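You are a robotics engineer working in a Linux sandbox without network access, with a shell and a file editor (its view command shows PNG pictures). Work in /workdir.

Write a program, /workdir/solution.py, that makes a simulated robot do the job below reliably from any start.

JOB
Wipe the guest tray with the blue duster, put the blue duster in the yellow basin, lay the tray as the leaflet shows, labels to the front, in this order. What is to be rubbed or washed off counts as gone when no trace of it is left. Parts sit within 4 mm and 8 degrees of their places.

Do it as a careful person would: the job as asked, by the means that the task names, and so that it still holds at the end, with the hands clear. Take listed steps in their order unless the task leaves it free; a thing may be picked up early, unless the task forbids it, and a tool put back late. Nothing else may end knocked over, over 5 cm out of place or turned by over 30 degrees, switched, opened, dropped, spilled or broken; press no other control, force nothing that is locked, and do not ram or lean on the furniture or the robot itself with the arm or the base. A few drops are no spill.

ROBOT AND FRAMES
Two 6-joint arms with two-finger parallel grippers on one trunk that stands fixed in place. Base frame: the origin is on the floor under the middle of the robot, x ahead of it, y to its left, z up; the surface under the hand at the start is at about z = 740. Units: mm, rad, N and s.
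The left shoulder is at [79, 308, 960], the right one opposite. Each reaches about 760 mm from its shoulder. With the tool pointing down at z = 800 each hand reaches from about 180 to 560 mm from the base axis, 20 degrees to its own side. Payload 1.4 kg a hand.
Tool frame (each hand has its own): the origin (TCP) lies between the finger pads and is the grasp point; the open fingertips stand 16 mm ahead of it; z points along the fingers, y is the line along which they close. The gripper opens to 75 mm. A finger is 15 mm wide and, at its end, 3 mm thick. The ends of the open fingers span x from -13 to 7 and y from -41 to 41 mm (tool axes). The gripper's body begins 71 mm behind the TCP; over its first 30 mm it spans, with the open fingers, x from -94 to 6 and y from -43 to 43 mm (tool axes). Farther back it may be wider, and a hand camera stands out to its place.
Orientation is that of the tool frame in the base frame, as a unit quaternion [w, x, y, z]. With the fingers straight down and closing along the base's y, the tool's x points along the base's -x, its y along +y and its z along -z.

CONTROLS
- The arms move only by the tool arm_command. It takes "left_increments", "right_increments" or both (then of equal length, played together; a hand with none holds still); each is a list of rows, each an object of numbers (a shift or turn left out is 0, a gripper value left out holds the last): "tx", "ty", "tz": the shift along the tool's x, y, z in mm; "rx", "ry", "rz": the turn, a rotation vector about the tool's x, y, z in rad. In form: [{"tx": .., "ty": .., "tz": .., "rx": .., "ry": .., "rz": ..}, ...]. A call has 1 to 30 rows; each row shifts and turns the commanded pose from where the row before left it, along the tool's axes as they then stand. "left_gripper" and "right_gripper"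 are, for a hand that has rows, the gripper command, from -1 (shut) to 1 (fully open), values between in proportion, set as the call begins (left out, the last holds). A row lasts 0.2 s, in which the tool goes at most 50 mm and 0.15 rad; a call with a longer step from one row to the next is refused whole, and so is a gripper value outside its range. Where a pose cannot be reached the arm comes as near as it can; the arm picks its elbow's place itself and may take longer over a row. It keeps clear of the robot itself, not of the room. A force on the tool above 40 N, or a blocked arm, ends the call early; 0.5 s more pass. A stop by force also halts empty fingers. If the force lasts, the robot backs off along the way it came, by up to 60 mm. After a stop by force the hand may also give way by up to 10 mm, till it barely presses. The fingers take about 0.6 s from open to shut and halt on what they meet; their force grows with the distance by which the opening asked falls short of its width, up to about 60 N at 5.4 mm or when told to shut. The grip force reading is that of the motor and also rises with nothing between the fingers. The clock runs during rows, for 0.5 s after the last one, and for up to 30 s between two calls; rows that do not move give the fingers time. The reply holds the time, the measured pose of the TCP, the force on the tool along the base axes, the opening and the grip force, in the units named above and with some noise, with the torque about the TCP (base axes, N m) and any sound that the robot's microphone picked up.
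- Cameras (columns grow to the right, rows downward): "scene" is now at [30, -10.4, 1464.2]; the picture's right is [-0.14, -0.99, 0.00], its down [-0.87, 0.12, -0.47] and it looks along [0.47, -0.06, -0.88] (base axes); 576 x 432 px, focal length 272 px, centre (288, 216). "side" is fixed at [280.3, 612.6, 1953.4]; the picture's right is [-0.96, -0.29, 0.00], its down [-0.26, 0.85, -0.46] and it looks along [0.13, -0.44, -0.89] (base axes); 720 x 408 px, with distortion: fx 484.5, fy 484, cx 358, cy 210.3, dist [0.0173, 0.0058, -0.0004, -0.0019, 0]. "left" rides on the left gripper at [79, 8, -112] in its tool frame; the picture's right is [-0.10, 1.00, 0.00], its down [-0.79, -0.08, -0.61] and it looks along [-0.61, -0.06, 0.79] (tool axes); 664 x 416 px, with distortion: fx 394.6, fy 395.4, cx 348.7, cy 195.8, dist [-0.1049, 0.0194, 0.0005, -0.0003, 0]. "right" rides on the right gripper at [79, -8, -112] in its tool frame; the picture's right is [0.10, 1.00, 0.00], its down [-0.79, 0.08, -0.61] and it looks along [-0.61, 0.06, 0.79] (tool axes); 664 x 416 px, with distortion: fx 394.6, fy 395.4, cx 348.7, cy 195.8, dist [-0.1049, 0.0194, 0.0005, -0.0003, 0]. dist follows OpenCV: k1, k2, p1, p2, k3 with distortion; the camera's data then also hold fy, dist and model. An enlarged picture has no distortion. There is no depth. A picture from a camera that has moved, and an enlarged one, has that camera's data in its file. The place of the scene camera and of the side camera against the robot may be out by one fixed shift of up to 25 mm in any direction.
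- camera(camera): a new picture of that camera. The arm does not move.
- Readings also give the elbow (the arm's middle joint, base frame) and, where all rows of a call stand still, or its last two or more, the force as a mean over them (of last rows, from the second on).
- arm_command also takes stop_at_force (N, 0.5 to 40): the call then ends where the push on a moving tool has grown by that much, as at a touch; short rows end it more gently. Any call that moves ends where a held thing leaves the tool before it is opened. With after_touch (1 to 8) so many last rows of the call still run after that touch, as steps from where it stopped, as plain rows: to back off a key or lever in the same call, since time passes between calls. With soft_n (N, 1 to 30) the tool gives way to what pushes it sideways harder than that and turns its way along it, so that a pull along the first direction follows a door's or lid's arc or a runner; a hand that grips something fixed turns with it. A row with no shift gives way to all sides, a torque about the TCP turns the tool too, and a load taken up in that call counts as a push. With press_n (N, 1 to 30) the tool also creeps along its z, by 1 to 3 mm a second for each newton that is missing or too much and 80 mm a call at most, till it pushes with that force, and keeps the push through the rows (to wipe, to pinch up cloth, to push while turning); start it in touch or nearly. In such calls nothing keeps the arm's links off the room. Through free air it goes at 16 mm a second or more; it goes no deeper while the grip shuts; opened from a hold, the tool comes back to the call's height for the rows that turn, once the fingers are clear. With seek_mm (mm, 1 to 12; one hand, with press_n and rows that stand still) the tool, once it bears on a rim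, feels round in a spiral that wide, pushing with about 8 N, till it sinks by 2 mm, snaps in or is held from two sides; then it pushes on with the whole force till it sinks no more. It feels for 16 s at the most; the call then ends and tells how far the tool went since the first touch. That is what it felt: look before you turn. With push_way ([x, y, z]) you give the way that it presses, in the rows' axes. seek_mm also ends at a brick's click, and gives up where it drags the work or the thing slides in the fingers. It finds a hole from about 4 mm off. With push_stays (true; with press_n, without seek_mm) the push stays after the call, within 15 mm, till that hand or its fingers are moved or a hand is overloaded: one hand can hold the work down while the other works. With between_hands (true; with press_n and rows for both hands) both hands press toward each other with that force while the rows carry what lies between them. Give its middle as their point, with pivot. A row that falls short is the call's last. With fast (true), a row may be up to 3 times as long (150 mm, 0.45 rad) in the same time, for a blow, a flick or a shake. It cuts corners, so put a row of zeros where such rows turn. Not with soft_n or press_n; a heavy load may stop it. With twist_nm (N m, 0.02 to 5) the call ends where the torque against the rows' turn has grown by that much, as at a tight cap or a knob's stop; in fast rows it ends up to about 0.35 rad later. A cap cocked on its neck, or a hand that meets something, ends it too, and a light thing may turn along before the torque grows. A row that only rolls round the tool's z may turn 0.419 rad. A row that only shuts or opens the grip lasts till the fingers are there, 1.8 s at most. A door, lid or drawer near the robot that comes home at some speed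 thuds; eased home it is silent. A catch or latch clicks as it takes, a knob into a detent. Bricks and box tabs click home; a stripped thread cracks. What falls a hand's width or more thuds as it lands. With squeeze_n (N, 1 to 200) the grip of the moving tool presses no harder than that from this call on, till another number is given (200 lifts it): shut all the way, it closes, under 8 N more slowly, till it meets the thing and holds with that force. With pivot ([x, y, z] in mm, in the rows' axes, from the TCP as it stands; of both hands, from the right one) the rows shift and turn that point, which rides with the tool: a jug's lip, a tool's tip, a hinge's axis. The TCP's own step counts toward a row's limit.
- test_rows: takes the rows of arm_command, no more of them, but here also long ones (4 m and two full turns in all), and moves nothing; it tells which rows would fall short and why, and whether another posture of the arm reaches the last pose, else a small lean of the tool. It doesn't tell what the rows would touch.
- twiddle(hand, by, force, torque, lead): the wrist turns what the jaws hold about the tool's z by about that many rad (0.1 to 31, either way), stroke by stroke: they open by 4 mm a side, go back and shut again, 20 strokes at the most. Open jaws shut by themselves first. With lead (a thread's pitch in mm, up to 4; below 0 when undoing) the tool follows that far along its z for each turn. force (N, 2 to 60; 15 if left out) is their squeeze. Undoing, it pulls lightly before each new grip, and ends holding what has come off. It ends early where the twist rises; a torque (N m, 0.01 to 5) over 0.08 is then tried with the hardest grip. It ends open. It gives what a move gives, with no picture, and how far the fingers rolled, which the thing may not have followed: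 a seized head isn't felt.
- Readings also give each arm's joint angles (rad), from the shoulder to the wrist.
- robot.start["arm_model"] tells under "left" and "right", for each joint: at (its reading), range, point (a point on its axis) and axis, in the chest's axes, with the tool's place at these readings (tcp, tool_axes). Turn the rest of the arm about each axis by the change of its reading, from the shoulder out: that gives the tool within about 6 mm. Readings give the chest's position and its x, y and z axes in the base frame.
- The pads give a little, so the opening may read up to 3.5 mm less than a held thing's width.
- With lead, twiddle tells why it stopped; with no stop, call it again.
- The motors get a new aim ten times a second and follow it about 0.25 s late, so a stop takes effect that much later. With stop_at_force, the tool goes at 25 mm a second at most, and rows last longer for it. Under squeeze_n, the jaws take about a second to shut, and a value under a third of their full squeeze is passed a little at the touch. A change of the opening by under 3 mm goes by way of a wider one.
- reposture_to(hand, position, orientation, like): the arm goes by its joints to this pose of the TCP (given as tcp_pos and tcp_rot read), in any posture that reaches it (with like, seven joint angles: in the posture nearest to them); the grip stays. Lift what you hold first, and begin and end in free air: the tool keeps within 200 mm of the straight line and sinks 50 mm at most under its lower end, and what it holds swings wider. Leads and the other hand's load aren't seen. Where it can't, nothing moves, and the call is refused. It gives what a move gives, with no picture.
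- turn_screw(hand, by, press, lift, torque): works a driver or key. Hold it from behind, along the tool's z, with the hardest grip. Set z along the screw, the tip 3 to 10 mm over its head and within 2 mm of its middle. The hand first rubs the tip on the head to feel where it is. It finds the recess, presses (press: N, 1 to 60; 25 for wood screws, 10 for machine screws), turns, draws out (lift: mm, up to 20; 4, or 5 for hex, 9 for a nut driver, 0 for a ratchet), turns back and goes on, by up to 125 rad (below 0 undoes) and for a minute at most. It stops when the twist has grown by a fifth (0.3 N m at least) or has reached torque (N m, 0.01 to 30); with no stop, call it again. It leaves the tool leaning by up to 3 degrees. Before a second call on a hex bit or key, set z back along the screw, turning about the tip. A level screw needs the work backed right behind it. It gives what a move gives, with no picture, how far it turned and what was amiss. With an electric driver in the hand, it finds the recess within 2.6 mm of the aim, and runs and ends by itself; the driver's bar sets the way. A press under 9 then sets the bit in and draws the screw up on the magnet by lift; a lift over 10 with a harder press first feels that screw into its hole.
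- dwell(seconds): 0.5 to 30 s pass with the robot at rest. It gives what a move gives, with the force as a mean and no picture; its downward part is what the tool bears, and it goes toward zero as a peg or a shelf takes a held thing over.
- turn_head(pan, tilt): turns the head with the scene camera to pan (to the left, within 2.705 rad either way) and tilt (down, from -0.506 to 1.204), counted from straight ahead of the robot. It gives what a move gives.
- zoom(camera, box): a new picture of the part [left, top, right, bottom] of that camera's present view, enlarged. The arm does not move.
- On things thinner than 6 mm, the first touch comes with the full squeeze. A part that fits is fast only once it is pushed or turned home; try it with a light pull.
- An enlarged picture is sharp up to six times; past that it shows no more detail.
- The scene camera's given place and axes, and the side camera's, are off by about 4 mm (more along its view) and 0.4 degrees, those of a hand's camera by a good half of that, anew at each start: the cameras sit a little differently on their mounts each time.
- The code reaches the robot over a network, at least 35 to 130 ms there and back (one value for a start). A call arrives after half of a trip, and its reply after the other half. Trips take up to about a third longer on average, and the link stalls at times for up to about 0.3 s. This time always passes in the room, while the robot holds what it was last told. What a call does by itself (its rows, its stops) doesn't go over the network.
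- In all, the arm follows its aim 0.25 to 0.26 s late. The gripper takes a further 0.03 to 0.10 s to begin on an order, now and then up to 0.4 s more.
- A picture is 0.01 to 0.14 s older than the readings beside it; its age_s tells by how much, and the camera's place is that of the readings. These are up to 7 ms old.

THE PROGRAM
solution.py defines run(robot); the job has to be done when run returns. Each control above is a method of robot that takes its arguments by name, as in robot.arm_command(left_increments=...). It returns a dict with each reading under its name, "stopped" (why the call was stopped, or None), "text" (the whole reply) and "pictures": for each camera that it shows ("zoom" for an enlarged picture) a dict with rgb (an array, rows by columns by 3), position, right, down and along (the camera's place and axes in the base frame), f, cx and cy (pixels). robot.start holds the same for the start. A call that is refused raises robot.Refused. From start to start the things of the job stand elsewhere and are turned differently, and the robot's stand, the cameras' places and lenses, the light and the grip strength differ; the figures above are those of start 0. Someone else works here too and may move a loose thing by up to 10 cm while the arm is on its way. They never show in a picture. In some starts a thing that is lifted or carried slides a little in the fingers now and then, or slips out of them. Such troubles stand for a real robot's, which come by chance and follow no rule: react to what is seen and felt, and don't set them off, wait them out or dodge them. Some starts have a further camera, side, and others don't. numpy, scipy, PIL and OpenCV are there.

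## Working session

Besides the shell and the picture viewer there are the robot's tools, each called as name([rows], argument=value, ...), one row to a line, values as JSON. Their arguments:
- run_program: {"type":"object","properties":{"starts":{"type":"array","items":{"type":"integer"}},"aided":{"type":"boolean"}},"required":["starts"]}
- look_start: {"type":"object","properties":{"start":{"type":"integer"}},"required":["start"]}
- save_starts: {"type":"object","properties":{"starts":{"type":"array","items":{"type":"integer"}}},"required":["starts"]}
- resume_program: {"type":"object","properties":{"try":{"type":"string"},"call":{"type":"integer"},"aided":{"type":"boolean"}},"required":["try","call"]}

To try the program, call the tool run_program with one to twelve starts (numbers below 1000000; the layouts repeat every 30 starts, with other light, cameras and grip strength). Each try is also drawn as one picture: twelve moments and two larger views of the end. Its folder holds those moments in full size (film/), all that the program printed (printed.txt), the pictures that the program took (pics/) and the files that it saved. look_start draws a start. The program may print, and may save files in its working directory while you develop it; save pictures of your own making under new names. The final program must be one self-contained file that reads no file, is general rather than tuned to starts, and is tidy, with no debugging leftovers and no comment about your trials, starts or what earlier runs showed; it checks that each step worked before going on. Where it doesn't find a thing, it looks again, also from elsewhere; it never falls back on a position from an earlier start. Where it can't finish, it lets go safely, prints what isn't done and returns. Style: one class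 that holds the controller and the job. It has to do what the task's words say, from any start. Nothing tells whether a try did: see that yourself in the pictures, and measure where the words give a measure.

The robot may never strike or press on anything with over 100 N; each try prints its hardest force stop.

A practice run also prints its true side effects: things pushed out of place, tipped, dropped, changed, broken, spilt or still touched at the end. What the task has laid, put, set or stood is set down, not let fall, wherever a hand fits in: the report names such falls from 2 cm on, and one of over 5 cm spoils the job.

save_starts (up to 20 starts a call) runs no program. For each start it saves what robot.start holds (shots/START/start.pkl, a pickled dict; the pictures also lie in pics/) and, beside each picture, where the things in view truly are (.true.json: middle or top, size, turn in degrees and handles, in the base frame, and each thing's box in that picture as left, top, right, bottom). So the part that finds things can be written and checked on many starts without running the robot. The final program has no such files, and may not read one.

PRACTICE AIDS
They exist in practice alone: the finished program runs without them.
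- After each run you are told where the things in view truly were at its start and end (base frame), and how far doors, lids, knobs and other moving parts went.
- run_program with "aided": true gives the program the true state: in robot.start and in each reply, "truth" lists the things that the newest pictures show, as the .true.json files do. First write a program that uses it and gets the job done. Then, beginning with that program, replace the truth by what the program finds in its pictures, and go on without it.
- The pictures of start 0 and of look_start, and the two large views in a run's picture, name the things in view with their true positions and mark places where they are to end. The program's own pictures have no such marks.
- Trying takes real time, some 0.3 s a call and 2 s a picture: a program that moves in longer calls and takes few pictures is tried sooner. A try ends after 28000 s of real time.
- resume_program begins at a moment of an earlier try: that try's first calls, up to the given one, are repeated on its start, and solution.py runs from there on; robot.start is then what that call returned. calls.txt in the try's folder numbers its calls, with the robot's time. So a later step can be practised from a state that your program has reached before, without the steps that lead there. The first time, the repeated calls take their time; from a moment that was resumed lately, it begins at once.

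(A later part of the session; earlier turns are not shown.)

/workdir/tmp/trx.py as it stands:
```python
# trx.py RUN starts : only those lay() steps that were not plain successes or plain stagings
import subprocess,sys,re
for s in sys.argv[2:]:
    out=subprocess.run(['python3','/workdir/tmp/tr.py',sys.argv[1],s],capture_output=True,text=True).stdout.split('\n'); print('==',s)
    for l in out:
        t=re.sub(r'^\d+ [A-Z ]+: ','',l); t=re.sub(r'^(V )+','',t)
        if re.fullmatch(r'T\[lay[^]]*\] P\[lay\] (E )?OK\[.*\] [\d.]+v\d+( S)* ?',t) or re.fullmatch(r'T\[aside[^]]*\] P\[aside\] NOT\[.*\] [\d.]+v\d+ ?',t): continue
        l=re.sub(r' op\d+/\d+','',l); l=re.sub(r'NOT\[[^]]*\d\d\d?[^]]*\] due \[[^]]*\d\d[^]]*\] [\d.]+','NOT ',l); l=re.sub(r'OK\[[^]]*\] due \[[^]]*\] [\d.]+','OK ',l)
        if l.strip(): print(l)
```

```bash
cd /workdir && cat dev/ctl.py
```

```text
# ---------------------------------------------------------------- the controller

ROW_KEYS = ("tx", "ty", "tz", "rx", "ry", "rz")
TRAY_DOUBT = 0.3


def tolerances(sideways, height, lean, turn):
    """Weights under which a miss by one of these amounts counts as one."""
    return np.diag(1 / np.array([sideways, sideways, height, lean, lean, turn]))


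class GuestTray:
    """Controls the two arms and the cameras, and does the job with them."""

    def __init__(self, robot):
        self.robot = robot
        self.arms = [make_arm(name, robot.start) for name in SIDES]
        self.things = make_things()
        self.tray, self.leaflet, self.basin, self.duster = (self.things[row[0]] for row in FIXTURES)
        self.parts = [self.things[row[0]] for row in LAYOUT]
        self.head = self.region = self.wiped = None
        self.disturbed = False

    def standing(self, *without):
        """The things whose places are known and that no hand holds."""
        without = [id(thing) for thing in (*without, *(arm.held for arm in self.arms))]
        return [thing for thing in self.things.values() if thing.T is not None and id(thing) not in without]

    def obstacles(self, *without):
        return self.standing(*without) + [PLATE]

    # ------------------------------------------------------------ moving

    def note(self, reply):
        for arm in self.arms:
            note_joints(arm, read_joints(reply, arm.name))
            arm.gap = reply[arm.name + "_finger_gap"]
        return reply

    def send(self, arm, poses, opening=None, **options):
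        """Commands a run of poses, one row each, and tells whether the arm was let finish it."""
        rows = []
        for T in poses:
            for step in tool_line(arm.command, T, 48.0, 0.145):
                rows.append(dict(zip(ROW_KEYS, row_between(arm.command, step).tolist())))
                arm.command = step
        if opening is not None:
            arm.opening = float(np.clip(opening, 0, FULL_OPENING))
            options[arm.name + "_gripper"] = 2 * arm.opening / FULL_OPENING - 1
        for first in range(0, len(rows), 30):
            options[arm.name + "_increments"] = rows[first:first + 30]
            reply = self.note(self.robot.arm_command(**options))
            if reply["stopped"] or "out of reach" in reply["text"]:
                break
        else:
            if np.linalg.norm(arm.command[:3, 3] - tool_pose(arm.side, arm.q)[:3, 3]) < 35:
                return True
        arm.command, arm.in_step = tool_pose(arm.side, arm.q + arm.sag), False
        return False

    def get_in_step(self, arm):
        """Makes the commanded pose known again, and bends the elbow if it has come too straight."""
        q = arm.q + SAG + max(JOINT_LOW[2] - arm.q[2], 0) * np.array([0, -0.9, 1.5, -0.6, 0, 0])
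        T = tool_pose(arm.side, q)
        x, y, z, w = Rotation.from_matrix(T[:3, :3]).as_quat().tolist()
        try:
            self.note(self.robot.reposture_to(hand=arm.name, position=T[:3, 3].tolist(), orientation=[w, x, y, z],
                                              like=robot_joints(arm.side, q).tolist()))
            arm.command, arm.in_step, arm.sag = T, True, SAG.copy()
        except self.robot.Refused:
            arm.command = tool_pose(arm.side, arm.q + SAG)

    def follow(self, arm, legs, speed=180.0, free=True, **options):
        """Moves along paths of readings, one after another. In free air it has to arrive, and learns the sag."""
        steps = [arm.q[None]]
        for leg in legs:
            if len(leg) and np.abs(leg - steps[-1][-1]).max() > 0.0015:
                steps.append(paced(arm.side, np.vstack([steps[-1][-1], leg]), speed))
        aims, way = aims_for(arm, np.vstack(steps[1:] or steps))
        finished = self.send(arm, tool_pose(arm.side, aims), **options)
        goal, reached = true_tool(arm, np.array([steps[-1][-1], arm.q]))
        if free and np.linalg.norm((goal - reached)[:3, 3]) > 13:
            if not slackened(arm):
                arm.balked.append(goal)
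            return False
        if finished and free and arm.in_step:
            arm.sag += 0.25 * np.abs(way) * np.clip(aims[-1] - way * FRICTION - arm.sag - arm.q, -0.012, 0.012)
        return finished

    def line(self, arm, T, speed=90.0, **options):
        """Moves the tool straight towards a pose, as far as the arm reaches."""
        return self.follow(arm, [reachable_part(arm, tool_line(true_tool(arm), T, 8.0, 0.05))], speed, **options)

    def lower(self, arm, T, speed=90.0, **options):
        """Moves the tool to above a pose, at about its present height, and then straight down to it."""
        q = readings_for(arm, T, JOINT_LOW[2] - 0.03)
        return self.follow(arm, [ascent(arm, q, underside(arm, arm.q) - 12)[::-1]], speed, **options)

    def rise(self, arm, level=CLEAR_HEIGHT):
        """Lifts the hand and its load straight up, above a level."""
        if underside(arm, arm.q) < level - 3:
            self.follow(arm, [ascent(arm, arm.q, level)], 110.0, free=False)
        if not arm.in_step:
            self.get_in_step(arm)

    def travel(self, arm, goal, **options):
        """Takes the arm, over all things, to these readings; the other arm makes way first."""
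        if goal is None or not np.isfinite(goal).all():
            return False
        for other in self.arms:
            if other is not arm:
                self.park(other)
        if not arm.in_step:
            self.rise(arm)
        out = self.parking_way(arm)[::-1] if arm.parked else arm.q[None]
        arm.parked = False
        up, over, down = route(arm, out[-1], goal, self.obstacles())
        legs = [np.vstack([out, up]), over, down]
        return self.follow(arm, [np.vstack(legs[:2]), down] if len(out) > 1 else legs, **options)

    @staticmethod
    def parking_way(arm):
        """Out of the head's view, with the arm drawn in while it passes the side."""
        return np.array([TUCKED - [0.6, 0, 0, 0, 0, 0], TUCKED, PARKED]) * [arm.side, 1, 1, 1, 1, 1]

    def park(self, arm):
        """Takes an empty hand aside. What the other arm does may change the command that it holds there."""
        for _ in range(3):
            if not arm.parked and not arm.held:
                if not arm.in_step:
                    self.rise(arm)
                way = self.parking_way(arm)
                up, over, down = route(arm, arm.q, way[0], self.obstacles())
                arm.parked = self.follow(arm, [up, np.vstack([over, down, way])], 210.0)
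                arm.in_step = False

    def settle(self, arm, goal, point, weights, tries=4):
        """Moves the fewest joints till the weighted miss, at a point of the tool, is below one."""
        for attempt in range(tries):
            tool = true_tool(arm)
            at = apply(tool, point)
            miss = weights @ np.r_[apply(goal, point) - at, between(tool, goal)[3:]]
            if np.linalg.norm(miss) < 1:
                return attempt
            step = least_joints(weights @ joint_rates(arm.side, arm.q, at), miss)
            step *= 0.12 / max(np.abs(step).max(), 0.12)
            if not self.follow(arm, [np.clip(arm.q + step, JOINT_LOW, JOINT_HIGH)[None]], 60.0):
                break
        return tries

    def set_fingers(self, arm, opening, **options):
        self.send(arm, [arm.command] * 2, opening, **options)

    # ------------------------------------------------------------ seeing

    def overview(self, points=None):
        """An enlarged picture from the head, put together from tiles, of these points or the table."""
        size, tile = np.array(self.head.rgb.shape[1::-1]), np.array([144, 108])
        low, high = np.array([0, 45]), np.array([size[0], 369])
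        if points is not None:
            pixels = np.clip(project(self.head, points)[0], 0, size)
            low, high = pixels.min(0), pixels.max(0)
        counts = np.maximum(np.ceil((high - low) / tile), 1).astype(int)
        corner = np.clip((low + high - counts * tile) // 2, 0, size - counts * tile).astype(int)
        boxes = [[np.r_[corner + tile * (i, j), corner + tile * (i + 1, j + 1)].tolist() for i in range(counts[0])]
                 for j in range(counts[1])]
        tiles = [[self.robot.zoom(camera="scene", box=each)["pictures"]["zoom"] for each in row] for row in boxes]
        rgb = np.vstack([np.hstack([picture["rgb"] for picture in row]) for row in tiles])
        return make_view({**tiles[0][0], "rgb": rgb}, self.head.T)

    def look(self, arm, sought=None):
        """A picture from the hand. It is placed by the things in it, and corrects their poses in turn.

        Its clarity tells, by name, how well each thing in view showed. If one is plainly not there,
        the table counts as disturbed until the next survey.
        """
        rows, columns = self.robot.start["pictures"][arm.name]["rgb"].shape[:2]
        view = make_view(self.robot.zoom(camera=arm.name, box=[0, 0, columns, rows])["pictures"]["zoom"], None)
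        view.blinds.append(Record(T=true_tool(arm), shape=hand_shape(arm.gap)))
        view.screens, view.clarity = self.standing() + view.blinds, {}
        if arm.held is not None:
            view.screens.append(Record(T=true_tool(arm) @ arm.grip, shape=arm.held.shape))
        landmarks = self.standing(self.duster, self.leaflet)
        view.agreement = locate_camera(arm, view, landmarks)
        for thing, own in zip(landmarks, view.agreement.each):
            outlook = view.T[:3, 3] - middle_of(thing)
            if own.count > 20 and (thing is sought or outlook[2] > 0.3 * np.linalg.norm(outlook)):
                view.clarity[thing.name] = self.update(view, thing, own, thing is sought)
                if view.clarity[thing.name] < 0.25 and own.count > 45 and arm.calibrated and thing.alarms < 2:
                    thing.alarms += 1
                    self.disturbed = True
        return view

    def update(self, view, thing, own, sought):
        """Takes over a thing's own fit, or a wider one if that is better; tells how clearly the thing showed."""
        shape, placed = thing.shape, view.agreement.placed
        clear = own.support > 0.55 * shape.crisp
        if thing is not self.tray and clear and placed:
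            self.correct(thing, own.T @ inv(thing.T), max(own.doubt, 0.6))
        plain = own.count > 45 and not any(arm.held for arm in self.arms)
        weak = not clear and (sought or plain) or sought and own.support < 0.85 and shape.radius > 90
        if thing is not self.tray and weak and (placed or view.agreement.count < 2 * own.count):
            wider = refit(view, thing, view.screens, 7.0)
            if (wider.count > 0.7 * own.count and wider.support > 0.75 * shape.crisp
                    and outweighs(wider, own, shape, 0.03)):
                self.correct(thing, wider.motion, 2.5)
                own = wider
        if sought and placed and thing.strayed and thing.holder:
            free = fit_free(view, thing, view.screens, 6.0)
            if free.support > 0.65 * shape.crisp and outweighs(free, own, shape, 0 if leans(thing.T) else 0.12):
                self.correct(thing, free.motion, 2.5)
                own = free
            if own.support > 0.55 * shape.crisp and other_way_up(view, thing, view.screens):
                thing.T = thing.T @ overturned(shape)
        return own.support / shape.crisp

    def calibrate(self, arm):
        """Looks at the tray with the wrist turned in several ways, to learn the arm's errors."""
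        places = apply(self.tray.T, [[x, y, 0] for x in (-130, 0, 130) for y in (-80, 0, 80)])
        place = min(places, key=lambda place: abs(radius_from(arm, place) - 340) - place[0] / 4)
        for _ in range(0 if arm.calibrated else 2):
            good = 0
            for tilt, spin in ((0.0, 1.2), (0.45, 0.0), (0.0, -1.2)):
                swing = np.arctan2(place[1] - 300 * arm.side, place[0] - 60)
                tool = pose(rz(swing) @ ry(np.pi - tilt) @ rz(spin), place)
                self.travel(arm, viewpoint(arm, place, self.obstacles(), tool))
                good += self.look(arm).agreement.support > 0.48
            if good == 3:
                break
            self.survey()
        arm.calibrated = True

    def riders(self, thing):
        """The parts that sit in their places in a thing."""
        return [part for part in self.parts if part.holder is thing and part.T is not None and thing.T is not None
                and not any(part is arm.held for arm in self.arms)
                and np.linalg.norm(part.T[:3, 3] - home_pose(part)[:3, 3]) < 15]

    def correct(self, thing, motion, doubt):
        """Moves what is known of a thing's pose, and that of all that sits in it."""
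        for rider in self.riders(thing):
            self.correct(rider, motion, max(rider.doubt, doubt))
        thing.T, thing.doubt = squared(motion @ thing.T), TRAY_DOUBT if thing is self.tray else doubt

    def unsettle(self, thing, doubt=2.0):
        """Notes that a thing, and all that sits in it, may have been moved a little."""
        if thing is not self.tray and thing.T is not None:
            self.correct(thing, np.eye(4), max(thing.doubt, doubt))

    def read(self, view, thing, screens):
        read_label(view, thing, screens, thing.shape is BOTTLE and self.in_place(thing, 4.0) and label_known(thing))

    def sight(self, arm, thing, doubt=3.0):
        """Looks at a standing thing from the hand; if it is in view but does not show, forgets its pose."""
        self.unsettle(thing, doubt)
        view = self.look(arm, thing)
        clarity = duster_share(view, thing) if thing is self.duster else view.clarity.get(thing.name)
        if clarity is not None and clarity < 0.5:
            thing.missed_at.append(middle_of(thing))
            forget(thing)
        elif clarity is not None:
            self.read(view, thing, view.screens)
        return thing.T is not None

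    def visit(self, thing, **options):
        """Takes the nearer hand to where it sees a thing, and looks at it."""
        arm = nearest(self.arms, middle_of(thing))
        self.calibrate(arm)
        return (thing.T is not None and self.travel(arm, viewpoint(arm, middle_of(thing), self.obstacles(), **options))
                and self.sight(arm, thing))

    def first_survey(self):
        """Turns the head to the table, corrects its camera by the tray, and finds everything."""
        for arm in self.arms:
            self.park(arm)
        for pan in (0.1 + 0.4 * self.robot.start["head pan, tilt"][0], 0.0, 0.35, -0.3):
            self.robot.turn_head(pan=pan, tilt=1.05)
            picture = self.robot.camera(camera="scene")["pictures"]["scene"]
            self.head = make_view(picture, given_pose(picture))
            view = self.overview()
            find_tray(view, colour_maps(view), self.tray)
            if self.tray.T is not None:
                self.head.T, self.tray.doubt = view.T, TRAY_DOUBT
                find_leaflet(view, self.leaflet)
                self.survey(view)
                outlines = [apply(thing.T, thing.shape.skin[:, :3]) for thing in self.standing(self.leaflet)]
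                self.region = ConvexHull(np.vstack(outlines)[:, :2]).equations
                self.search()
                return True
        return False

    def survey(self, view=None):
        """Checks from the head that everything is where it is thought to be, and finds what is not."""
        if view is None:
            for arm in self.arms:
                self.park(arm)
            view = self.overview()
        for arm in (arm for arm in self.arms if arm.held):
            view.blinds += [Record(T=np.eye(4), shape=arm_shape(arm.side, true_joints(arm))),
                            Record(T=true_tool(arm), shape=hand_shape(arm.gap)),
                            Record(T=true_tool(arm) @ arm.grip, shape=arm.held.shape)]
        self.disturbed = False
        for thing in self.standing(self.duster):
            self.check(view, thing)
        for part in self.missing(self.parts):
            if part.tries and part.holder.T is not None:
                self.confirm(view, part, home_pose(part))
        self.find_missing(view, SEARCH_AREA)
        for part in self.parts:
            if part.tries and part.T is not None and upright(part.T) and self.missing([part.holder]):
                below = flat(*part.T[:2, 3], support_level(middle_of(part), self.standing()), heading(part.T))
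                if self.confirm(view, part.holder, below @ inv(flat(*part.spot, 0))):
                    part.T = shifted(below, part.holder.shape.floor * UP)
        if not any(arm.held is self.duster for arm in self.arms):
            self.duster.T = find_duster(view, self.standing())
        return view

    def confirm(self, view, thing, T):
        """Gives a missing thing the pose at which it is suspected, if the picture bears that out."""
        result = fit_level(view, Record(shape=thing.shape, T=T), self.standing() + view.blinds, 2.0)
        if result.count > 25 and result.support > 0.75 * thing.shape.crisp:
            thing.T, thing.doubt = result.motion @ T, 2.5
        return thing.T is not None

    def check(self, view, thing):
        """Compares a thing's pose with the head's picture, which is less exact than one from a hand."""
        screens = self.standing() + view.blinds
        result = refit(view, thing, screens, 0.7 if thing is self.tray else 2.5)
        if result.count < 25:
            return
        if result.support > (0.85 if thing is self.tray else 0.55) * thing.shape.crisp:
            self.read(Record(**{**vars(view), "T": inv(result.motion) @ view.T}), thing, screens)
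            change = between(thing.T, result.motion @ thing.T)
            moved = np.linalg.norm(change[:3]) + abs(change[5]) * thing.shape.radius / 2
            if moved > (1.2 if thing is self.tray else 4.0):
                self.correct(thing, result.motion, 2.5)
            elif moved > 2.0:
                self.unsettle(thing)
        elif thing is self.tray:
            self.follow_tray(view, result)
        elif thing.shape is LEAFLET:
            find_leaflet(view, thing)
        else:
            forget(thing)

    def follow_tray(self, view, unmoved):
        """Finds the tray anew, and takes that over if it shows better there than in the fit where it was."""
        trial = Record(shape=TRAY, T=None)
        find_tray(Record(**vars(view)), colour_maps(view), trial)
        result = trial.T is not None and fit_level(view, trial, self.standing(self.tray) + view.blinds, 1.5)
        if result and outweighs(result, unmoved, TRAY, 0.08):
            T = result.motion @ trial.T
            turn = wrap(heading(T) - heading(self.tray.T), np.pi)
            self.correct(self.tray, flat(*T[:3, 3], heading(self.tray.T) + turn) @ inv(self.tray.T), 2.5)

    def missing(self, things):
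        return [thing for thing in things if thing.T is None and not any(thing is arm.held for arm in self.arms)]

    def find_missing(self, view, area):
        maps = self.missing([self.basin] + self.parts) and colour_maps(view, self.standing() + view.blinds)
        for sought in (self.missing([self.basin]), self.missing(self.parts)):
            find(view, maps, sought, self.standing() if self.duster_in_basin() else self.standing(self.duster), area)
            for thing in (thing for thing in sought if thing.T is not None):
                read_label(view, thing, self.standing() + view.blinds)

    def search(self):
        """Looks from the hands for what the head has not found: where it was, in the shadows, elsewhere."""
        sought = [thing for thing in self.missing([self.basin] + self.parts) if thing.searches < 3]
        for thing in sought:
            thing.searches += 1
            if thing.last is not None:
                thing.T = thing.last
                self.visit(thing, outlooks=(250 * UP,))
        places = places_within(self.region, 110, 25) + 8 * UP
        places = places[(clearance(places[:, None], 0.0, self.obstacles()) > 5)
                        & (np.minimum(*(radius_from(arm, places) for arm in self.arms)) < 760)]
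        hidden_by_parts, hidden_by_leaflet = (
            ~unobstructed(self.head.T[:3, 3], places, np.zeros(len(places)), screens)
            for screens in (self.standing(self.leaflet), self.standing(*self.parts)))
        unseen = 0.03 + hidden_by_parts + 0.1 * hidden_by_leaflet
        near = np.linalg.norm(places[:, None] - places, axis=-1) < 150
        for _ in range(12):
            if not self.missing(sought):
                break
            k = np.argmax(near @ unseen)
            arm = nearest(self.arms, places[k])
            self.calibrate(arm)
            if self.travel(arm, viewpoint(arm, places[k], self.obstacles())):
                view = self.look(arm)
                self.find_missing(view, places[k, :2, None] + [-220, 220])
                unseen[near[k] & in_frame(view, project(view, places)[0], 30)
                       & unobstructed(view.T[:3, 3], places, np.zeros(len(places)), view.screens)] = 0
            unseen[near[k]] *= 0.3
```

```bash
cd /workdir && cat tmp/drop.py; for s in 81 86; do echo == $s; python3 tmp/trx.py 027 $s | cut -c1-200 | tail -60; done
```

```text
_limit = 1250
_follow, _dropped = GuestTray.follow, set()


def _dropping(self, arm, legs, speed=180.0, free=True, **options):
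    rng = np.random.default_rng(int(self.robot.clock * 1000))
    if (arm.held and arm.held.holder and len(legs) == 3 and speed == 180.0 and arm.held.name not in _dropped
            and len(legs[1]) > 3):
        _dropped.add(arm.held.name)
        if rng.random() < 0.45:
            k = int(rng.uniform(0.15, 1.0) * len(legs[1])) + 1
            _follow(self, arm, [legs[0], legs[1][:k]], speed, False)
            log("DROP", arm.held.name, (true_tool(arm) @ arm.grip)[:3, 3].round())
            T = arm.command
            self.send(arm, [shifted(T, rng.normal(0, 12, 3) * [1, 1, 0])] * 2, arm.gap + 10)
            self.set_fingers(arm, 0.0)
            return False
    return _follow(self, arm, legs, speed, free, **options)


GuestTray.follow = _dropping
== 81
== 81
S 
9 CARTON RACK: T[lay L c1.1 w40 tilt15] P[lay] << 5. -11.   7.   7.] F [3.3, -0.1, 0.9] gap 49.3  heard: thud>> F(carton rackv006) 
35 CARTON RACK: S LYINGv007 V NOT v008 
56 BOTTLE STAND: T[lay L c1.5 w52 tilt5] F(bottle standv010) sxv010 Txv010 
66 BOTTLE STAND: S T[lay L c1.2 w52 tilt0] P[lay] OK v016 
130 BACK COASTER: T[lay R c4.2 w60 tilt35] P[lay] <<.  14.  -7. -11.] F [-0.7, -0.4, -1.2] gap 69.2  heard: thud>> F(back coasterv027) 
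157 BACK COASTER: S T[lay L c3.2 w60 tilt10] P[lay] OK v033 
191 FRONT COASTER: T[aside R c17.5 w60 tilt57] P[aside] F(front coasterv035) 
215 FRONT COASTER: S T[lay L c2.8 w60 tilt22] P[lay] OK v041 
253 BACK COASTER: T[nudge L c2.8 w60 tilt0] OK v044 
274 CARTON RACK: V NOT v045 
285 CARTON RACK: V NOT v046 
298 SOAP DISH: OK v046 S 
304 CARTON RACK: V NOT v048 
318 SOAP DISH: OK v048 S 
376 SOAP DISH: OK v057 
378 SHOWER GEL: T[lay L c0.0 w35 tilt0] P[lay] F(shower gelv059) 
397 SHOWER GEL: S T[aside L c5.5 w24 tilt29] Txv061 NOT v061 
638 CARTON RACK: V NOT v100 S 
714 BACK GLASS: T[lay R c0.1 w53 tilt10] P[lay] << 10. -10.   3.  -5.] F [2.7, 0.8, 0.5] gap 61.7  heard: thud>> F(back glassv112) 
733 BACK GLASS: S LYINGv113 T[aside R c3.7 w53 tilt25] P[aside] << 19. -15. -11. -13.] F [3.8, 0.2, 1.5] gap 62.5  heard: thud>> F(front glassv115) NOT v115 
787 BACK GLASS: T[aside R c93.2 w53 tilt5] P[aside] P[aside] F(back glassv123) sxv123 
813 FRONT GLASS: S LYINGv124 T[aside L c6.2 w53 tilt25] P[aside] ixv127 P[aside] NOT v129 
858 FRONT GLASS: T[lay L c1.9 w53 tilt45] P[lay] E NOT[-3.3 0.7 0 ] due [0.6 3.9] 0.2v136 
1046 FRONT COVER: T[lay R c0.6 w59 tilt0] P[lay] <<.  14.  -3.   5.] F [-0.7, -0.8, -0.2] gap 68.2  heard: thud>> F(front coverv161) 
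1063 FRONT COVER: S T[lay R c0.6 w59 tilt0] P[lay] E OK v168 S
== 86
== 86
S 
140 BOTTLE STAND: OK v029 
142 FRONT COASTER: T[lay R c1.2 w60 tilt0] P[lay] F(front coasterv031) 
159 FRONT COASTER: S T[lay R c1.4 w60 tilt5] P[lay] OK v037 S 
202 VANITY KIT: T[lay L c4.0 w22 tilt20] P[lay] F(vanity kitv040) 
223 VANITY KIT: S V NOT v042 
243 SHOWER CAP: T[lay L c1.0 w22 tilt20] P[lay] F(shower capv044) 
264 SHOWER CAP: S V V V NOT v050 
344 VANITY KIT: V NOT v058 
356 VANITY KIT: V NOT v059 
367 SHOWER CAP: V NOT v060 
379 SHOWER CAP: V NOT v061 
390 VANITY KIT: V NOT v062 
401 SHOWER CAP: V NOT v063 S 
418 CONDITIONER: V T[lay L c0.0 w35 tilt0] P[lay] <<ng left the tool; the commanded pose is now the measured one>> F(conditionerv067) 
444 CONDITIONER: S V T[lay L c0.0 w35 tilt0] P[lay] E OK v076 
549 SHAMPOO: T[lay L c0.2 w35 tilt10] P[lay] <<0.   1.  -3.   2.] F [-0.2, 0.0, -0.4] gap 44.1  heard: thud>> F(shampoov085) 
570 SHAMPOO: S V V NOT[-0.9 -0 0 ] due [-1.1 1.6] 0.3v088 
594 SHAMPOO: V OK v089 
687 VANITY KIT: V NOT v104 
698 SHOWER CAP: V NOT v105 S 
787 FRONT GLASS: T[lay R c0.3 w53 tilt10] F(front glassv118) sxv118 Txv118 
796 FRONT GLASS: S T[lay R c0.0 w53 tilt0] P[lay] E OK v126 S 
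861 BACK COVER: T[lay R c0.6 w59 tilt0] P[lay] <<1.  13.   0. -10.] F [-1.1, 0.1, -0.9] gap 68.5  heard: thud>> F(back coverv129) 
879 BACK COVER: S T[lay R c0.6 w59 tilt0] P[lay] E E OK v137 
986 SHAMPOO: OK v147 S
```

```bash
cd /workdir && cat dev/debug.py | head -230; cat tmp/sim.py
```

```text
# ---- development only
import pickle as _pickle
np.set_printoptions(precision=1, suppress=True, linewidth=200)
_count = [0]


def keep(view, name, things=None, **extra):
    _count[0] += 1
    f = f"v{_count[0]:03d}_{name}".replace(" ", "_")
    cv2.imwrite(f + ".jpg", view.rgb[:, :, ::-1].astype(np.uint8), [cv2.IMWRITE_JPEG_QUALITY, 96])
    _pickle.dump(dict(T=view.T, f=view.f, centre=view.centre,
                      things={n: t.T for n, t in (things or {}).items()}, **extra), open(f + ".pkl", "wb"))
    return f


_trace = open("trace.txt", "w", buffering=1)


def log(*words):
    print(*words, file=_trace)


class Late(BaseException):
    pass


_limit = 2400
_work = GuestTray.work


def _new_work(self):
    global _limit
    try:
        _work(self)
    except Late:
        print("LATE")
    except Exception:
        import traceback
        print(traceback.format_exc()[-700:])
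        raise
    _limit = 0


GuestTray.work = _new_work


class Traced:
    """Logs every call."""
    def __init__(self, robot, job):
        self._robot, self._job, self.start, self.Refused, self.n, self.clock = robot, job, robot.start, robot.Refused, 0, 0
        self.truth, self.scene = {}, False

    def __getattr__(self, name):
        def call(**kw):
            r = getattr(self._robot, name)(**kw)
            self.n += 1
            if r.get("truth"):
                self.truth = {**(getattr(self, "truth", {}) if kw.get("camera") == "scene" and self.scene else {}), **{t["name"]: t for t in (r["truth"]["things"] if isinstance(r["truth"], dict) else r["truth"])}}
            self.scene = kw.get("camera") == "scene"
            if _limit and self.clock > _limit:
                raise Late()
            if "clock" in r:
                self.last, self.clock = r, r["clock"]
            if name in ("arm_command", "reposture_to"):
                arm = [a for a in self._job.arms if a.name + "_increments" in kw or kw.get("hand") == a.name][0]
                q = read_joints(r, arm.name)
                extra = [l for l in r["text"].split("\n") if not l.startswith(("left", "right", "clock", "chest", "head"))]
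                opts = {k: (len(v) if k.endswith("ments") else round(v, 2) if isinstance(v, float) else v) for k, v in kw.items() if k not in ("position", "orientation")}
                log(f"  #{self.n} {r['clock']:.1f}", name[:3], *[f"{k[:7]}={v}" for k, v in opts.items()], "tcp", np.array(r[arm.name + "_tcp_pos"]).round(),
                    "lag", ((solve_joints(arm.side, arm.command) - q) * 1000).round(), "F", r[arm.name + "_force"], "gap", r[arm.name + "_finger_gap"], r["stopped"] or "", *extra)
            return r
        return call


_init = GuestTray.__init__


def _traced_init(self, robot):
    _init(self, Traced(robot, self))


GuestTray.__init__ = _traced_init


def _fmt(v):
    if isinstance(v, Record):
        if getattr(v, "kind", "") == "hook":
            return f"<hook {v.arm.name} cost {v.cost:.1f} way {v.way.round()} q {readings_for(v.arm, v.tool).round(2)}>"
        if getattr(v, "kind", "") == "borrow":
            return f"<borrow {v.arm.name} w{v.width:.0f} tilt{np.degrees(np.arccos(np.clip(-v.tool[2, 2], -1, 1))):.0f}>"
        if hasattr(v, "kind"):
            return f"<{v.kind} {v.arm.name} cost {v.cost:.1f} w{v.width:.0f} op{v.opening:.0f}/{v.release:.0f} tilt{np.degrees(np.arccos(np.clip(-v.tool[2, 2], -1, 1))):.0f} to {v.target[:3, 3].round()}>"
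        if hasattr(v, "support"):
            return f"<sup {v.support:.2f} n{v.count} {v.step[:3]} {(v.step[3:] * 1000).round()}>"
        return getattr(v, "name", "<>")
    if isinstance(v, list):
        return "[" + " ".join(_fmt(x) for x in v) + "]"
    if isinstance(v, float):
        return f"{v:.1f}"
    return "" if callable(v) or isinstance(v, np.ndarray) else str(v)


def _wrap(name, before=True):
    old = getattr(GuestTray, name)

    def new(self, *a, **k):
        if before:
            log(f"{name}(", *[_fmt(x) for x in a], ")")
        r = old(self, *a, **k)
        if r is not None and name != "survey" and not (name in ("sight", "inspect") and r):
            log(f" {name} ->", _fmt(r))
        return r
    setattr(GuestTray, name, new)


for _n in ("take", "put", "rub", "lay", "nudge", "hook", "fetch", "visit", "survey", "give_back", "follow_tray"):
    _wrap(_n)
_wrap("enter")
for _n in ("insert", "line_up", "fit_grip", "settle", "sight", "inspect", "hindrances"):
    _wrap(_n, False)
_look, _overview, _fit_level = GuestTray.look, GuestTray.overview, fit_level


def _new_look(self, arm, sought=None):
    before = {t.name: t.T for t in self.standing()}
    view = _look(self, arm, sought)
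    f = keep(view, arm.name + "_" + (arm.held.name if arm.held else sought.name if sought else ""), self.things, tool=true_tool(arm), gap=arm.gap,
             held=arm.held and arm.held.name, grip=arm.grip, truth=self.robot.truth, q=arm.q, clarity=view.clarity, doubts={n: t.doubt for n, t in self.things.items()})
    _last[0] = f
    notes = [f"{n}:{c:.2f}{(self.things[n].T - before[n])[:2, 3]}" for n, c in view.clarity.items()
             if c < 0.55 or sought and n == sought.name or np.linalg.norm((self.things[n].T - before[n])[:2, 3]) > 1.5]
    log("  look", f, _fmt(view.agreement), "" if view.agreement.placed else "UNPLACED", *notes, "DISTURBED" * self.disturbed)
    return view


_last = [None]
_fit_grip = GuestTray.fit_grip


def _new_fit_grip(self, arm, view):
    g = arm.grip
    r = _fit_grip(self, arm, view)
    log("   grip", between(g, arm.grip) * [1, 1, 1, 57, 57, 57], "KNOWN" * (arm.known_grip is arm.grip))
    m = _pickle.load(open(_last[0] + ".pkl", "rb"))
    m["grip"] = arm.grip
    _pickle.dump(m, open(_last[0] + ".pkl", "wb"))
    return r


GuestTray.fit_grip = _new_fit_grip


def _new_overview(self, points=None):
    view = _overview(self, points)
    log("  overview", keep(view, "scene", self.things, truth=self.robot.truth))
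    return view


def fit_level(view, thing, screens, shift):
    r = _fit_level(view, thing, screens, shift)
    if hasattr(thing, "name") and (view.f < 600 or r.support < 0.6 * thing.shape.crisp or np.linalg.norm(r.step[:3]) > 2):
        log("   fit", thing.name, _fmt(r))
    return r


GuestTray.look, GuestTray.overview = _new_look, _new_overview
_find_marks = find_marks


def find_marks(*a):
    m = _find_marks(*a)
    print("marks", len(m), m[np.argsort(-m[:, 2])][:6] * [1, 1, 100] if len(m) < 40 else np.percentile(m[:, 2] * 100, [0, 10, 50, 90, 100]).round())
    return m



_forget, _read_label, _find, _lay = forget, read_label, find, GuestTray.lay


def forget(thing):
    if thing.T is not None:
        log("   FORGET", thing.name, thing.T[:3, 3].round())
    _forget(thing)


def read_label(view, thing, screens, in_row=False):
    _read_label(view, thing, screens, in_row)
    if thing.label is not None and (view.f < 600 or in_row):
        log("   label", thing.name, np.degrees(label_guess(thing)).round())


def find(view, maps, missing, known, *a):
    _find(view, maps, missing, known, *a)
    if missing:
        log("   find", *[f"{t.name}:" + ("-" if t.T is None else f"{middle_of(t).round()}{'' if t.T[2, 2] > 0.9999 else ('LEANS' if leans(t.T) else 'LYING') + str((100 * t.T[:3, 2]).round())}") for t in missing])


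_other = other_way_up


def other_way_up(view, thing, screens):
    r = _other(view, thing, screens)
    log("   strayed", thing.name, middle_of(thing).round(), (100 * thing.T[:3, 2]).round(), "FLIP" * bool(r))
    return r


def _new_lay(self, thing):
    _lay(self, thing)
    if thing.T is not None and self.ready(thing):
        m = inv(home_pose(thing)) @ thing.T
        log(" LAID" if self.laid(thing) else " NOT LAID", thing.name, m[:3, 3], "due", (thing.T - due_pose(thing))[:2, 3], round(np.degrees(np.abs(wrap(label_turns(thing) - heading(m))).min()), 1))


GuestTray.lay = _new_lay
_finish = GuestTray.run


def _new_finish(self):
    _finish(self)
    print(round(self.robot.clock), "s; tries", "".join(str(p.tries) for p in self.parts))
    _pickle.dump({n: (t.T, t.label) for n, t in self.things.items()}, open("end.pkl", "wb"))


GuestTray.run = _new_finish
from views import *
def arms_at(m=None,side=None):
    st=pickle.load(open('/workdir/shots/0/start.pkl','rb')); A=[make_arm(n,st) for n in SIDES]
    for a in A:
        a.q=PARKED*[a.side,1,1,1,1,1]
        if m is not None and a.name==side: a.q=m['q']; a.gap=m['gap']
    return A
def world(run,s,k):
    f=glob.glob(f'/workdir/runs/{run}_start{s}/v{k:03d}*.jpg')[0]; v,W,m,st=load_view(f)
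    m2=pickle.load(open(sorted(glob.glob(f'/workdir/runs/{run}_start{s}/v002*.pkl'))[0],'rb'))
    O=[apply(T,W[n].shape.skin[:,:3]) for n,T in m2['things'].items() if T is not None and n!='leaflet']
    return v,W,m,st,ConvexHull(np.vstack(O)[:,:2]).equations,arms_at(m,os.path.basename(f).split('_')[1])
def fmt(v): return None if v is None else f"<{v.kind} {v.arm.name} cost {v.cost:.1f} w{v.width:.0f} op{v.opening:.0f}/{v.release:.0f} drop {v.drop} tilt{np.degrees(np.arccos(np.clip(-v.tool[2, 2], -1, 1))):.0f} q{readings_for(v.arm,v.tool).round(2)} to {v.target[:3, 3].round()}>"
```

```bash
cd /workdir && cat tmp/endpics.py tmp/crop.py; ls runs/027_start81 | head -30; cat dev/parts.py
```

```text
# endpics.py RUN starts : the tray in the last head picture of each start
from views import *
run=sys.argv[1]; tiles=[]
for s in sys.argv[2:]:
    v,W,m,st=load_view(sorted(glob.glob(f'/workdir/runs/{run}_start{s}/v*scene.jpg'))[-1])
    px=project(v,apply(W['tray'].T,[0,0,50]))[0]; S=0.72
    M=np.array([[S,0,210-S*px[0]],[0,S,170-S*px[1]]]); im=cv2.warpAffine(v.rgb*190/np.percentile(v.rgb,98),M,(420,340),flags=cv2.INTER_AREA).clip(0,255).astype(np.uint8)
    cv2.putText(im,s,(3,16),0,.6,(255,0,0),2); tiles.append(im)
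tiles+=[0*tiles[0]]*(-len(tiles)%3)
cv2.imwrite('/workdir/tmp/a.png',np.vstack([np.hstack(tiles[k:k+3]) for k in range(0,len(tiles),3)])[:,:,::-1])
# crop.py RUN start:NNN:name[:scale] ... : crops round a thing, raw beside overlay
from views import *
run=sys.argv[1]; tiles=[]
for a in sys.argv[2:]:
    s,n,name,*k=a.split(':'); f=glob.glob(f'/workdir/runs/{run}_start{s}/v{int(n):03d}_*.jpg')[0]
    v,W,m,st=load_view(f); t=[t for t in W.values() if name.replace('_',' ') in t.name][0]
    px,dp=project(v,middle_of(t)); r=int((float(k[0]) if k else 1.4)*t.shape.radius*v.f/dp); S=300/(2*r)
    M=np.array([[S,0,150-S*px[0]],[0,S,150-S*px[1]]]); im=cv2.warpAffine(v.rgb,M,(300,300),flags=cv2.INTER_CUBIC).clip(0,255).astype(np.uint8); ov=im.copy()
    T=[x for x in W.values() if x.T is not None and x.shape is not DUSTER]; e=visible_edges(v,T,T+v.blinds)
    for p in e.pixels@M[:,:2].T+M[:,2]: cv2.circle(ov,tuple(np.rint(p).astype(int).tolist()),1,(255,0,0),-1)
    cv2.putText(im,a,(3,12),0,.4,(255,0,0)); tiles.append(np.hstack([im,ov]))
if len(tiles)%2: tiles.append(0*tiles[0])
cv2.imwrite('/workdir/tmp/a.png',np.vstack([np.hstack(tiles[k:k+2]) for k in range(0,len(tiles),2)])[:,:,::-1])
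calls.txt
end.pkl
film
film.png
pics
printed.txt
solution.py
trace.txt
v001_scene.jpg
v001_scene.pkl
v002_left_.jpg
v002_left_.pkl
v003_left_.jpg
v003_left_.pkl
v004_left_.jpg
v004_left_.pkl
v005_left_carton_rack.jpg
v005_left_carton_rack.pkl
v006_left_carton_rack.jpg
v006_left_carton_rack.pkl
v007_scene.jpg
v007_scene.pkl
v008_left_carton_rack.jpg
v008_left_carton_rack.pkl
v009_left_bottle_stand.jpg
v009_left_bottle_stand.pkl
v010_left_bottle_stand.jpg
v010_left_bottle_stand.pkl
v011_scene.jpg
v011_scene.pkl


# ---------------------------------------------------------------- the things of the job

ROUND, HALF_TURN, ONE_WAY = 24, 2, 1
ON_FACE, ON_SIDE, ON_HEAD = rx(np.pi / 2), ry(np.pi / 2), rx(np.pi)


def make_shape(edges, solids, screens=(), wall=(), pinches=(), turns=HALF_TURN, tumbles=(),
               floor=0.0, squeeze=20.0, lead=None, crisp=0.8, tinted=lambda points: True, face=None):
    """Turns is how often the outline repeats in a full turn, tumbles how it lies when tipped over.

    Floor is the height at which it carries what is put into it, lead how it enters its own place
    if that fits closely, crisp the share of its edges that a picture can be expected to show,
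    tinted tells where it has its main colour, and face holds the lines of its flat label as boxes.
    """
    skin = np.vstack([surface(body) for body in solids])
    rests = [pose(R) for R in (np.eye(3), *tumbles)]
    middle = (skin[:, :3].min(0) + skin[:, :3].max(0)) / 2
    for rest in rests:
        rest[:3, 3] = -np.r_[apply(rest, middle)[:2], apply(rest, skin[:, :3])[:, 2].min()]
    return Record(edges=np.vstack(edges), wall=lathe(wall), screens=list(screens), halo=1.0,
                  solids=solids, skin=skin, tinted=np.ones(len(skin), bool) & tinted(skin[:, :3]),
                  middle=middle, radius=np.linalg.norm(skin[:, :3] - middle, axis=1).max(),
                  height=skin[:, 2].max(), rests=rests, pinches=sum(pinches, []), turns=turns,
                  floor=floor, squeeze=squeeze, lead=lead, crisp=crisp, face=face)


def pinch(z, width, axis=None, cost=0.0, along=(0,), across=(0,)):
    """Places for the pads, which close along the thing's x (0), its y (1), or any diameter."""
    return [Record(point=np.array([x, y, z], float), width=width, axis=axis, cost=cost + abs(x) / 40)
            for x in along for y in across]


def leading(corner, lean, play, over=False):
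    """A thing goes into, or over, its place leaning towards one corner, with that much play there."""
    way = np.sign(corner) if corner[0] != corner[1] else unit(np.array(corner))
    return Record(corner=np.r_[corner, 0], lean=np.r_[lean, 0], way=np.r_[-way if over else way, 0], play=play)


def tub(length, width, corner, height, wall, top, bottom, floor, **options):
    inner = max(corner - wall / 2, 0)
    edges = [brim(length, width, corner, height, 1, top), brim(length, width, corner, 0, -1, bottom),
             brim(length - 2 * wall, width - 2 * wall, inner, height, 1, top, inward=True)]
    solids = [solid(length, width, corner, 0, height, wall), solid(length, width, corner, 0, floor)]
    x, y = length / 2, width / 2
    sides = np.array([[(corner / 2 - x, x - corner / 2), (y - wall, y)],
                      [(x - wall, x), (corner / 2 - y, y - corner / 2)]])
    walls = [box(*(sign * spans), (bottom / 2, height - top / 2)) for sign in (-1, 1) for spans in sides]
    return make_shape(edges, solids, walls, floor=floor, **options)


def holder(width, height, holes):
    pinches = [pinch(height / 2, width, 1, along=(0, -30, 30, -55, 55))]
    return make_shape(block(192, width, height) + holes, [solid(192, width, 0, 0, height)],
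                      [slab(192, width, height)], pinches=pinches, tumbles=[ON_FACE, ON_HEAD],
                      floor=5.0, squeeze=35.0, crisp=0.7)


def carton(height):
    pinches = [pinch(z, width, axis, cost + extra) for width, axis, cost in ((22, 1, 0), (45, 0, 0.4))
               for z, extra in ((height - 20, 0), (height - 10, 0.3), (height - 35, 0.6))]
    face = Record(frame=pose(ON_FACE, (0, -11, height - 25)), half=np.array([17.0, 17.0]),
                  boxes=[(-14.5, 14.5, 3.0, 8.0), (-6.5, 6.5, -8.7, -3.2)])
    return make_shape(block(45, 22, height), [solid(45, 22, 0, 0, height)], [slab(45, 22, height)],
                      pinches=pinches, tumbles=[ON_FACE, ON_SIDE, ON_HEAD], squeeze=15.0, face=face,
                      lead=leading((22.5, 11), (0.12, 0.17), 1.0))


def leaflet():
    lean = pose(rx(-0.533), (0, 0, 8))
    rim = brim(424, 294, 0, 0, rounding=0.0, step=8.0)
    board = lean @ pose(rx(np.pi / 2), (0, 0, 147))
    edges = np.c_[apply(board, rim[:, :3]), (rim[:, 3:12].reshape(-1, 3, 3) @ board[:3, :3].T).reshape(-1, 9),
                  rim[:, 12]]
    solids = [solid(424, 294, 0, -6, 0, frame=board), solid(424, 150, 0, 0, 6, frame=flat(0, 75, 0))]
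    screen = convex(apply(board, box((-212, 212), (-147, 147), (-4, 0)).points))
    shape = make_shape([edges], solids, [screen], turns=ONE_WAY)
    shape.rests = [np.eye(4)]
    return shape


TRAY = tub(354, 258, 3, 20, 8.1, 2.4, 3.9, 4.0, crisp=0.7)
BASIN = tub(190.4, 170.4, 20.8, 27.9, 3, 1, 9.8, 4.0, crisp=0.7,
            tinted=lambda points: np.abs(points[:, :2]).max(1) > 70)
DISH = tub(86, 58, 10.5, 18, 3.9, 1.1, 4.2, 4.0, crisp=0.55, tumbles=[ON_FACE, ON_SIDE, ON_HEAD],
           pinches=[pinch(10, 58, 1, along=(0, -15, 15, -26, 26)), pinch(15, 4, 0, 2.0, (0, -10, 10), (-41, 41)),
                    pinch(15, 4, 1, 2.0, (0, -22, 22), (-27, 27))])
LEAFLET = leaflet()
STAND = holder(52, 24, [ring(37, 24, inward=True, x=x) for x in (-69, -23, 23, 69)])
RACK = holder(40, 30, [brim(47, 24, 0, 30, inward=True, x=x) for x in (-60, 0, 60)])
TALL_CARTON, SHORT_CARTON = carton(100), carton(75)
BOTTLE = make_shape(
    [ring(23.6, 95, rounding=0.9, step=3), ring(23.6, 81.5, facing=-1, step=3), ring(35, 70.4),
     ring(35, 0, facing=-1, rounding=3.7)],
    [solid(35, 35, 17.5, 0, 74), solid(23.6, 23.6, 11.8, 74, 95)],
    [turned([(1, 17), (70.4, 17), (80.5, 11)]), turned([(81.5, 11.5), (94.5, 11.5)])],
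    wall=[(3, 17.5), (70.4, 17.5)], turns=ROUND, tumbles=[ON_FACE],
    lead=leading((10, 10), (0.13, 0.13), 1.0),
    pinches=[pinch(57, 35), pinch(89.5, 23.6, cost=0.6), pinch(45, 35, cost=0.6)],
    tinted=lambda points: (np.abs(points[:, 2] - 43) > 16) & (np.hypot(points[:, 0], points[:, 1]) > 13))
SOAP = make_shape(
    block(58, 38, 22, 4.5) + [brim(56, 15, 0, 22, inward=True)], [solid(58, 38, 4.5, 0, 22)],
    [convex(np.r_[slab(52, 32, 22).points, slab(58, 38, 16).points + [0, 0, 3]])],
    pinches=[pinch(z, width, axis, (z - 14) / 10, along) for z in (14, 17.5)
             for width, axis, along in ((58, 0, (0, -8, 8)), (38, 1, (0, -16, 16)))],
    tumbles=[ON_FACE, ON_SIDE, ON_HEAD], crisp=0.7,
    tinted=lambda points: (np.abs(points[:, 1]) > 8) | (points[:, 2] < 20),
    face=Record(frame=flat(0, 0, 22), half=np.array([25.0, 5.5]),
                boxes=[(-22.5, -16.6, -2.2, 4), (-16, -2.4, -2.2, 2.7), (-2, 1, -2.2, 3.6), (3.3, 7.7, -2.2, 4),
                       (8, 22.7, -2.2, 2.7), (17.7, 20.2, -3.8, -2.2)]))
COASTER = make_shape(
    [ring(60, 16, rounding=1.9), ring(60, 0, facing=-1, rounding=3.2),
     ring(51.9, 16, inward=True, rounding=0.8)], [solid(60, 60, 30, 0, 16, 5), solid(60, 60, 30, 0, 4)],
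    wall=[(3, 30), (14, 30)],
    pinches=[pinch(8.5, 60), pinch(14, 60, cost=2.0), pinch(15, 6, None, 3.5, across=(-27, 27))],
    turns=ROUND, tumbles=[ON_HEAD, ON_FACE], floor=4.0, crisp=0.7)
GLASS = make_shape(
    [ring(53.6, 85), ring(49.6, 85, inward=True), ring(45.3, 0, facing=-1)],
    [solid(50, 50, 25, 0, 45), solid(53.6, 53.6, 26.8, 45, 85)], [turned([(0, 22), (84, 26)])],
    wall=[(0, 22.65), (85, 26.8)],
    pinches=[pinch(70, 53), pinch(50, 51, cost=0.8)], turns=ROUND, tumbles=[ON_FACE, ON_HEAD],
    floor=74.2, lead=leading((16, 16), (0.08, 0.08), 2.0), crisp=0.55)
COVER = make_shape(
    [ring(58.7, 15.8, rounding=1.0), ring(58.7, 0, facing=-1)], [solid(58.7, 58.7, 29.35, 0, 15.8)],
    [turned([(0, 29), (15.5, 29)])], wall=[(0, 29.35), (15, 29.35)], pinches=[pinch(8.5, 58.7)],
    turns=ROUND, tumbles=[ON_HEAD, ON_FACE], squeeze=9.0, lead=leading((20, 20), (0.14, 0.14), 1.2, over=True))
DUSTER = make_shape([np.zeros((0, 13))], [solid(100, 100, 10, 0, 18)], [slab(104, 104, 18)],
                    pinches=[pinch(11, 31, 0), pinch(11, 31, 1)], turns=4, squeeze=200.0)
PLATE = Record(T=np.eye(4), shape=Record(
    solids=[solid(260, 850, 0, 600, 892, frame=flat(32, 0, 0))], middle=np.array([32.0, 0, 830]),
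    radius=460.0, screens=[box((-98, 162), (-425, 425), (830, 892))], halo=8.0))

# Logarithms of red and of blue over green and of green itself, against the table; the last's spread.
COLOURS = {
    "table": (0.0, 0.0, -0.05, 0.22), "tray": (-0.01, 0.02, 0.58, 0.15), "white": (0.05, -0.055, 0.42, 0.3),
    "teak": (0.39, -0.5, -0.6, 0.55), "yellow": (0.21, -0.95, 0.0, 0.35), "green": (-0.46, -0.09, -0.1, 0.45),
    "pink": (0.28, -0.03, 0.0, 0.35), "sky": (-0.28, 0.28, -0.3, 0.4), "blue": (-0.21, 1.04, -0.9, 0.45),
    "slate": (-0.065, -0.02, -0.3, 0.3), "glass": (-0.11, -0.03, 0.1, 0.25)}

FIXTURES = [("tray", TRAY, "tray"), ("leaflet", LEAFLET, "white"), ("basin", BASIN, "yellow"),
            ("duster", DUSTER, "blue")]

# The leaflet, step by step: name, shape, colour, what it goes into, and where in that (right, back).
LAYOUT = [
    ("carton rack", RACK, "teak", "tray", (-58, 85)),
    ("bottle stand", STAND, "teak", "tray", (-58, 2)),
    ("soap dish", DISH, "slate", "tray", (-58, -75)),
    ("back coaster", COASTER, "teak", "tray", (118.5, 50)),
    ("front coaster", COASTER, "teak", "tray", (118.5, -45)),
    ("vanity kit", SHORT_CARTON, "white", "carton rack", (0, 0)),
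    ("shower cap", SHORT_CARTON, "sky", "carton rack", (60, 0)),
    ("dental kit", TALL_CARTON, "green", "carton rack", (-60, 0)),
    ("conditioner", BOTTLE, "white", "bottle stand", (-23, 0)),
    ("shower gel", BOTTLE, "green", "bottle stand", (23, 0)),
    ("shampoo", BOTTLE, "yellow", "bottle stand", (-69, 0)),
    ("body lotion", BOTTLE, "pink", "bottle stand", (69, 0)),
    ("soap", SOAP, "white", "soap dish", (0, 0)),
    ("back glass", GLASS, "glass", "back coaster", (0, 0)),
    ("front glass", GLASS, "glass", "front coaster", (0, 0)),
    ("back cover", COVER, "white", "back glass", (0, 0)),
    ("front cover", COVER, "white", "front glass", (0, 0))]
LAYOUT_STEPS = (5, 8, 12, 15, 17)


def make_things():
    """All things by name, as yet without a pose."""
    things = {}
    for name, shape, colour, *place in FIXTURES + LAYOUT:
        things[name] = Record(name=name, shape=shape, colour=colour, T=None, doubt=2.5,
                              tries=0, alarms=0, searches=0, missed_at=[],
                              holder=things[place[0]] if place else None, spot=place[1] if place else None)
        forget(things[name])
    return things


def middle_of(thing):
    return apply(thing.T, thing.shape.middle)


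def lowest(shape, T):
    return apply(T, shape.skin[:, :3])[..., 2].min(-1)


def top_of(shape, T):
    return apply(T, shape.skin[:, :3])[:, 2].max()


def upright(T):
    return T[2, 2] > 0.95


def leans(T):
    return np.abs(T[2, :3]).max() < 0.9995


def base_of(part):
    """The part on the floor of the tray that is to carry a part, or else the part itself."""
    return base_of(part.holder) if part.holder.holder else part


def seat_in(thing, T):
    """Where the leaflet wants a thing whose holder stands at T, the latter turned to the front."""
    return T @ flat(*thing.spot, thing.holder.shape.floor)


def due_pose(thing):
    """The place that the leaflet gives to a thing, by the tray."""
    return seat_in(thing, due_pose(thing.holder)) if thing.holder else thing.T


def home_pose(thing):
    """The same by its holder, as that stands."""
    holder = thing.holder
    front = heading(due_pose(holder))
    turn = 0.0 if holder.shape.turns == ROUND else wrap(heading(holder.T) - front, np.pi)
    return seat_in(thing, flat(*holder.T[:3, 3], front + turn))
```

```bash
cd /workdir && cat > tmp/lastscene.py <<'E'
# lastscene.py RUN start:name ... : crop of the last head picture round a thing, raw beside overlay
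import subprocess,sys,glob,os
run=sys.argv[1]; a=[]
for x in sys.argv[2:]:
    s,name,*k=x.split(':'); f=sorted(glob.glob(f'/workdir/runs/{run}_start{s}/v*scene.jpg'))[-1]
    a.append(':'.join([s,os.path.basename(f)[1:4],name]+k))
subprocess.run(['/workdir/py','../tmp/crop.py',run]+a)
E
python3 tmp/lastscene.py 027 81:carton_rack:1.6 86:vanity:3.5 61:soap_dish:3 78:conditioner:3 83:shampoo:3 74:soap_dish:3.5 89:front_coaster:4 69:back_coaster:4
```

```text
Traceback (most recent call last):
  File "/workdir/dev/../tmp/crop.py", line 7, in <module>
    px,dp=project(v,middle_of(t)); r=int((float(k[0]) if k else 1.4)*t.shape.radius*v.f/dp); S=300/(2*r)
                    ~~~~~~~~~^^^
  File "/workdir/dev/parts.py", line 178, in middle_of
    return apply(thing.T, thing.shape.middle)
  File "/workdir/dev/geom.py", line 70, in apply
    origin = T[..., :3, 3] if T.ndim == 2 or points.ndim == 1 else T[..., None, :3, 3]
                              ^^^^^^
AttributeError: 'NoneType' object has no attribute 'ndim'
```

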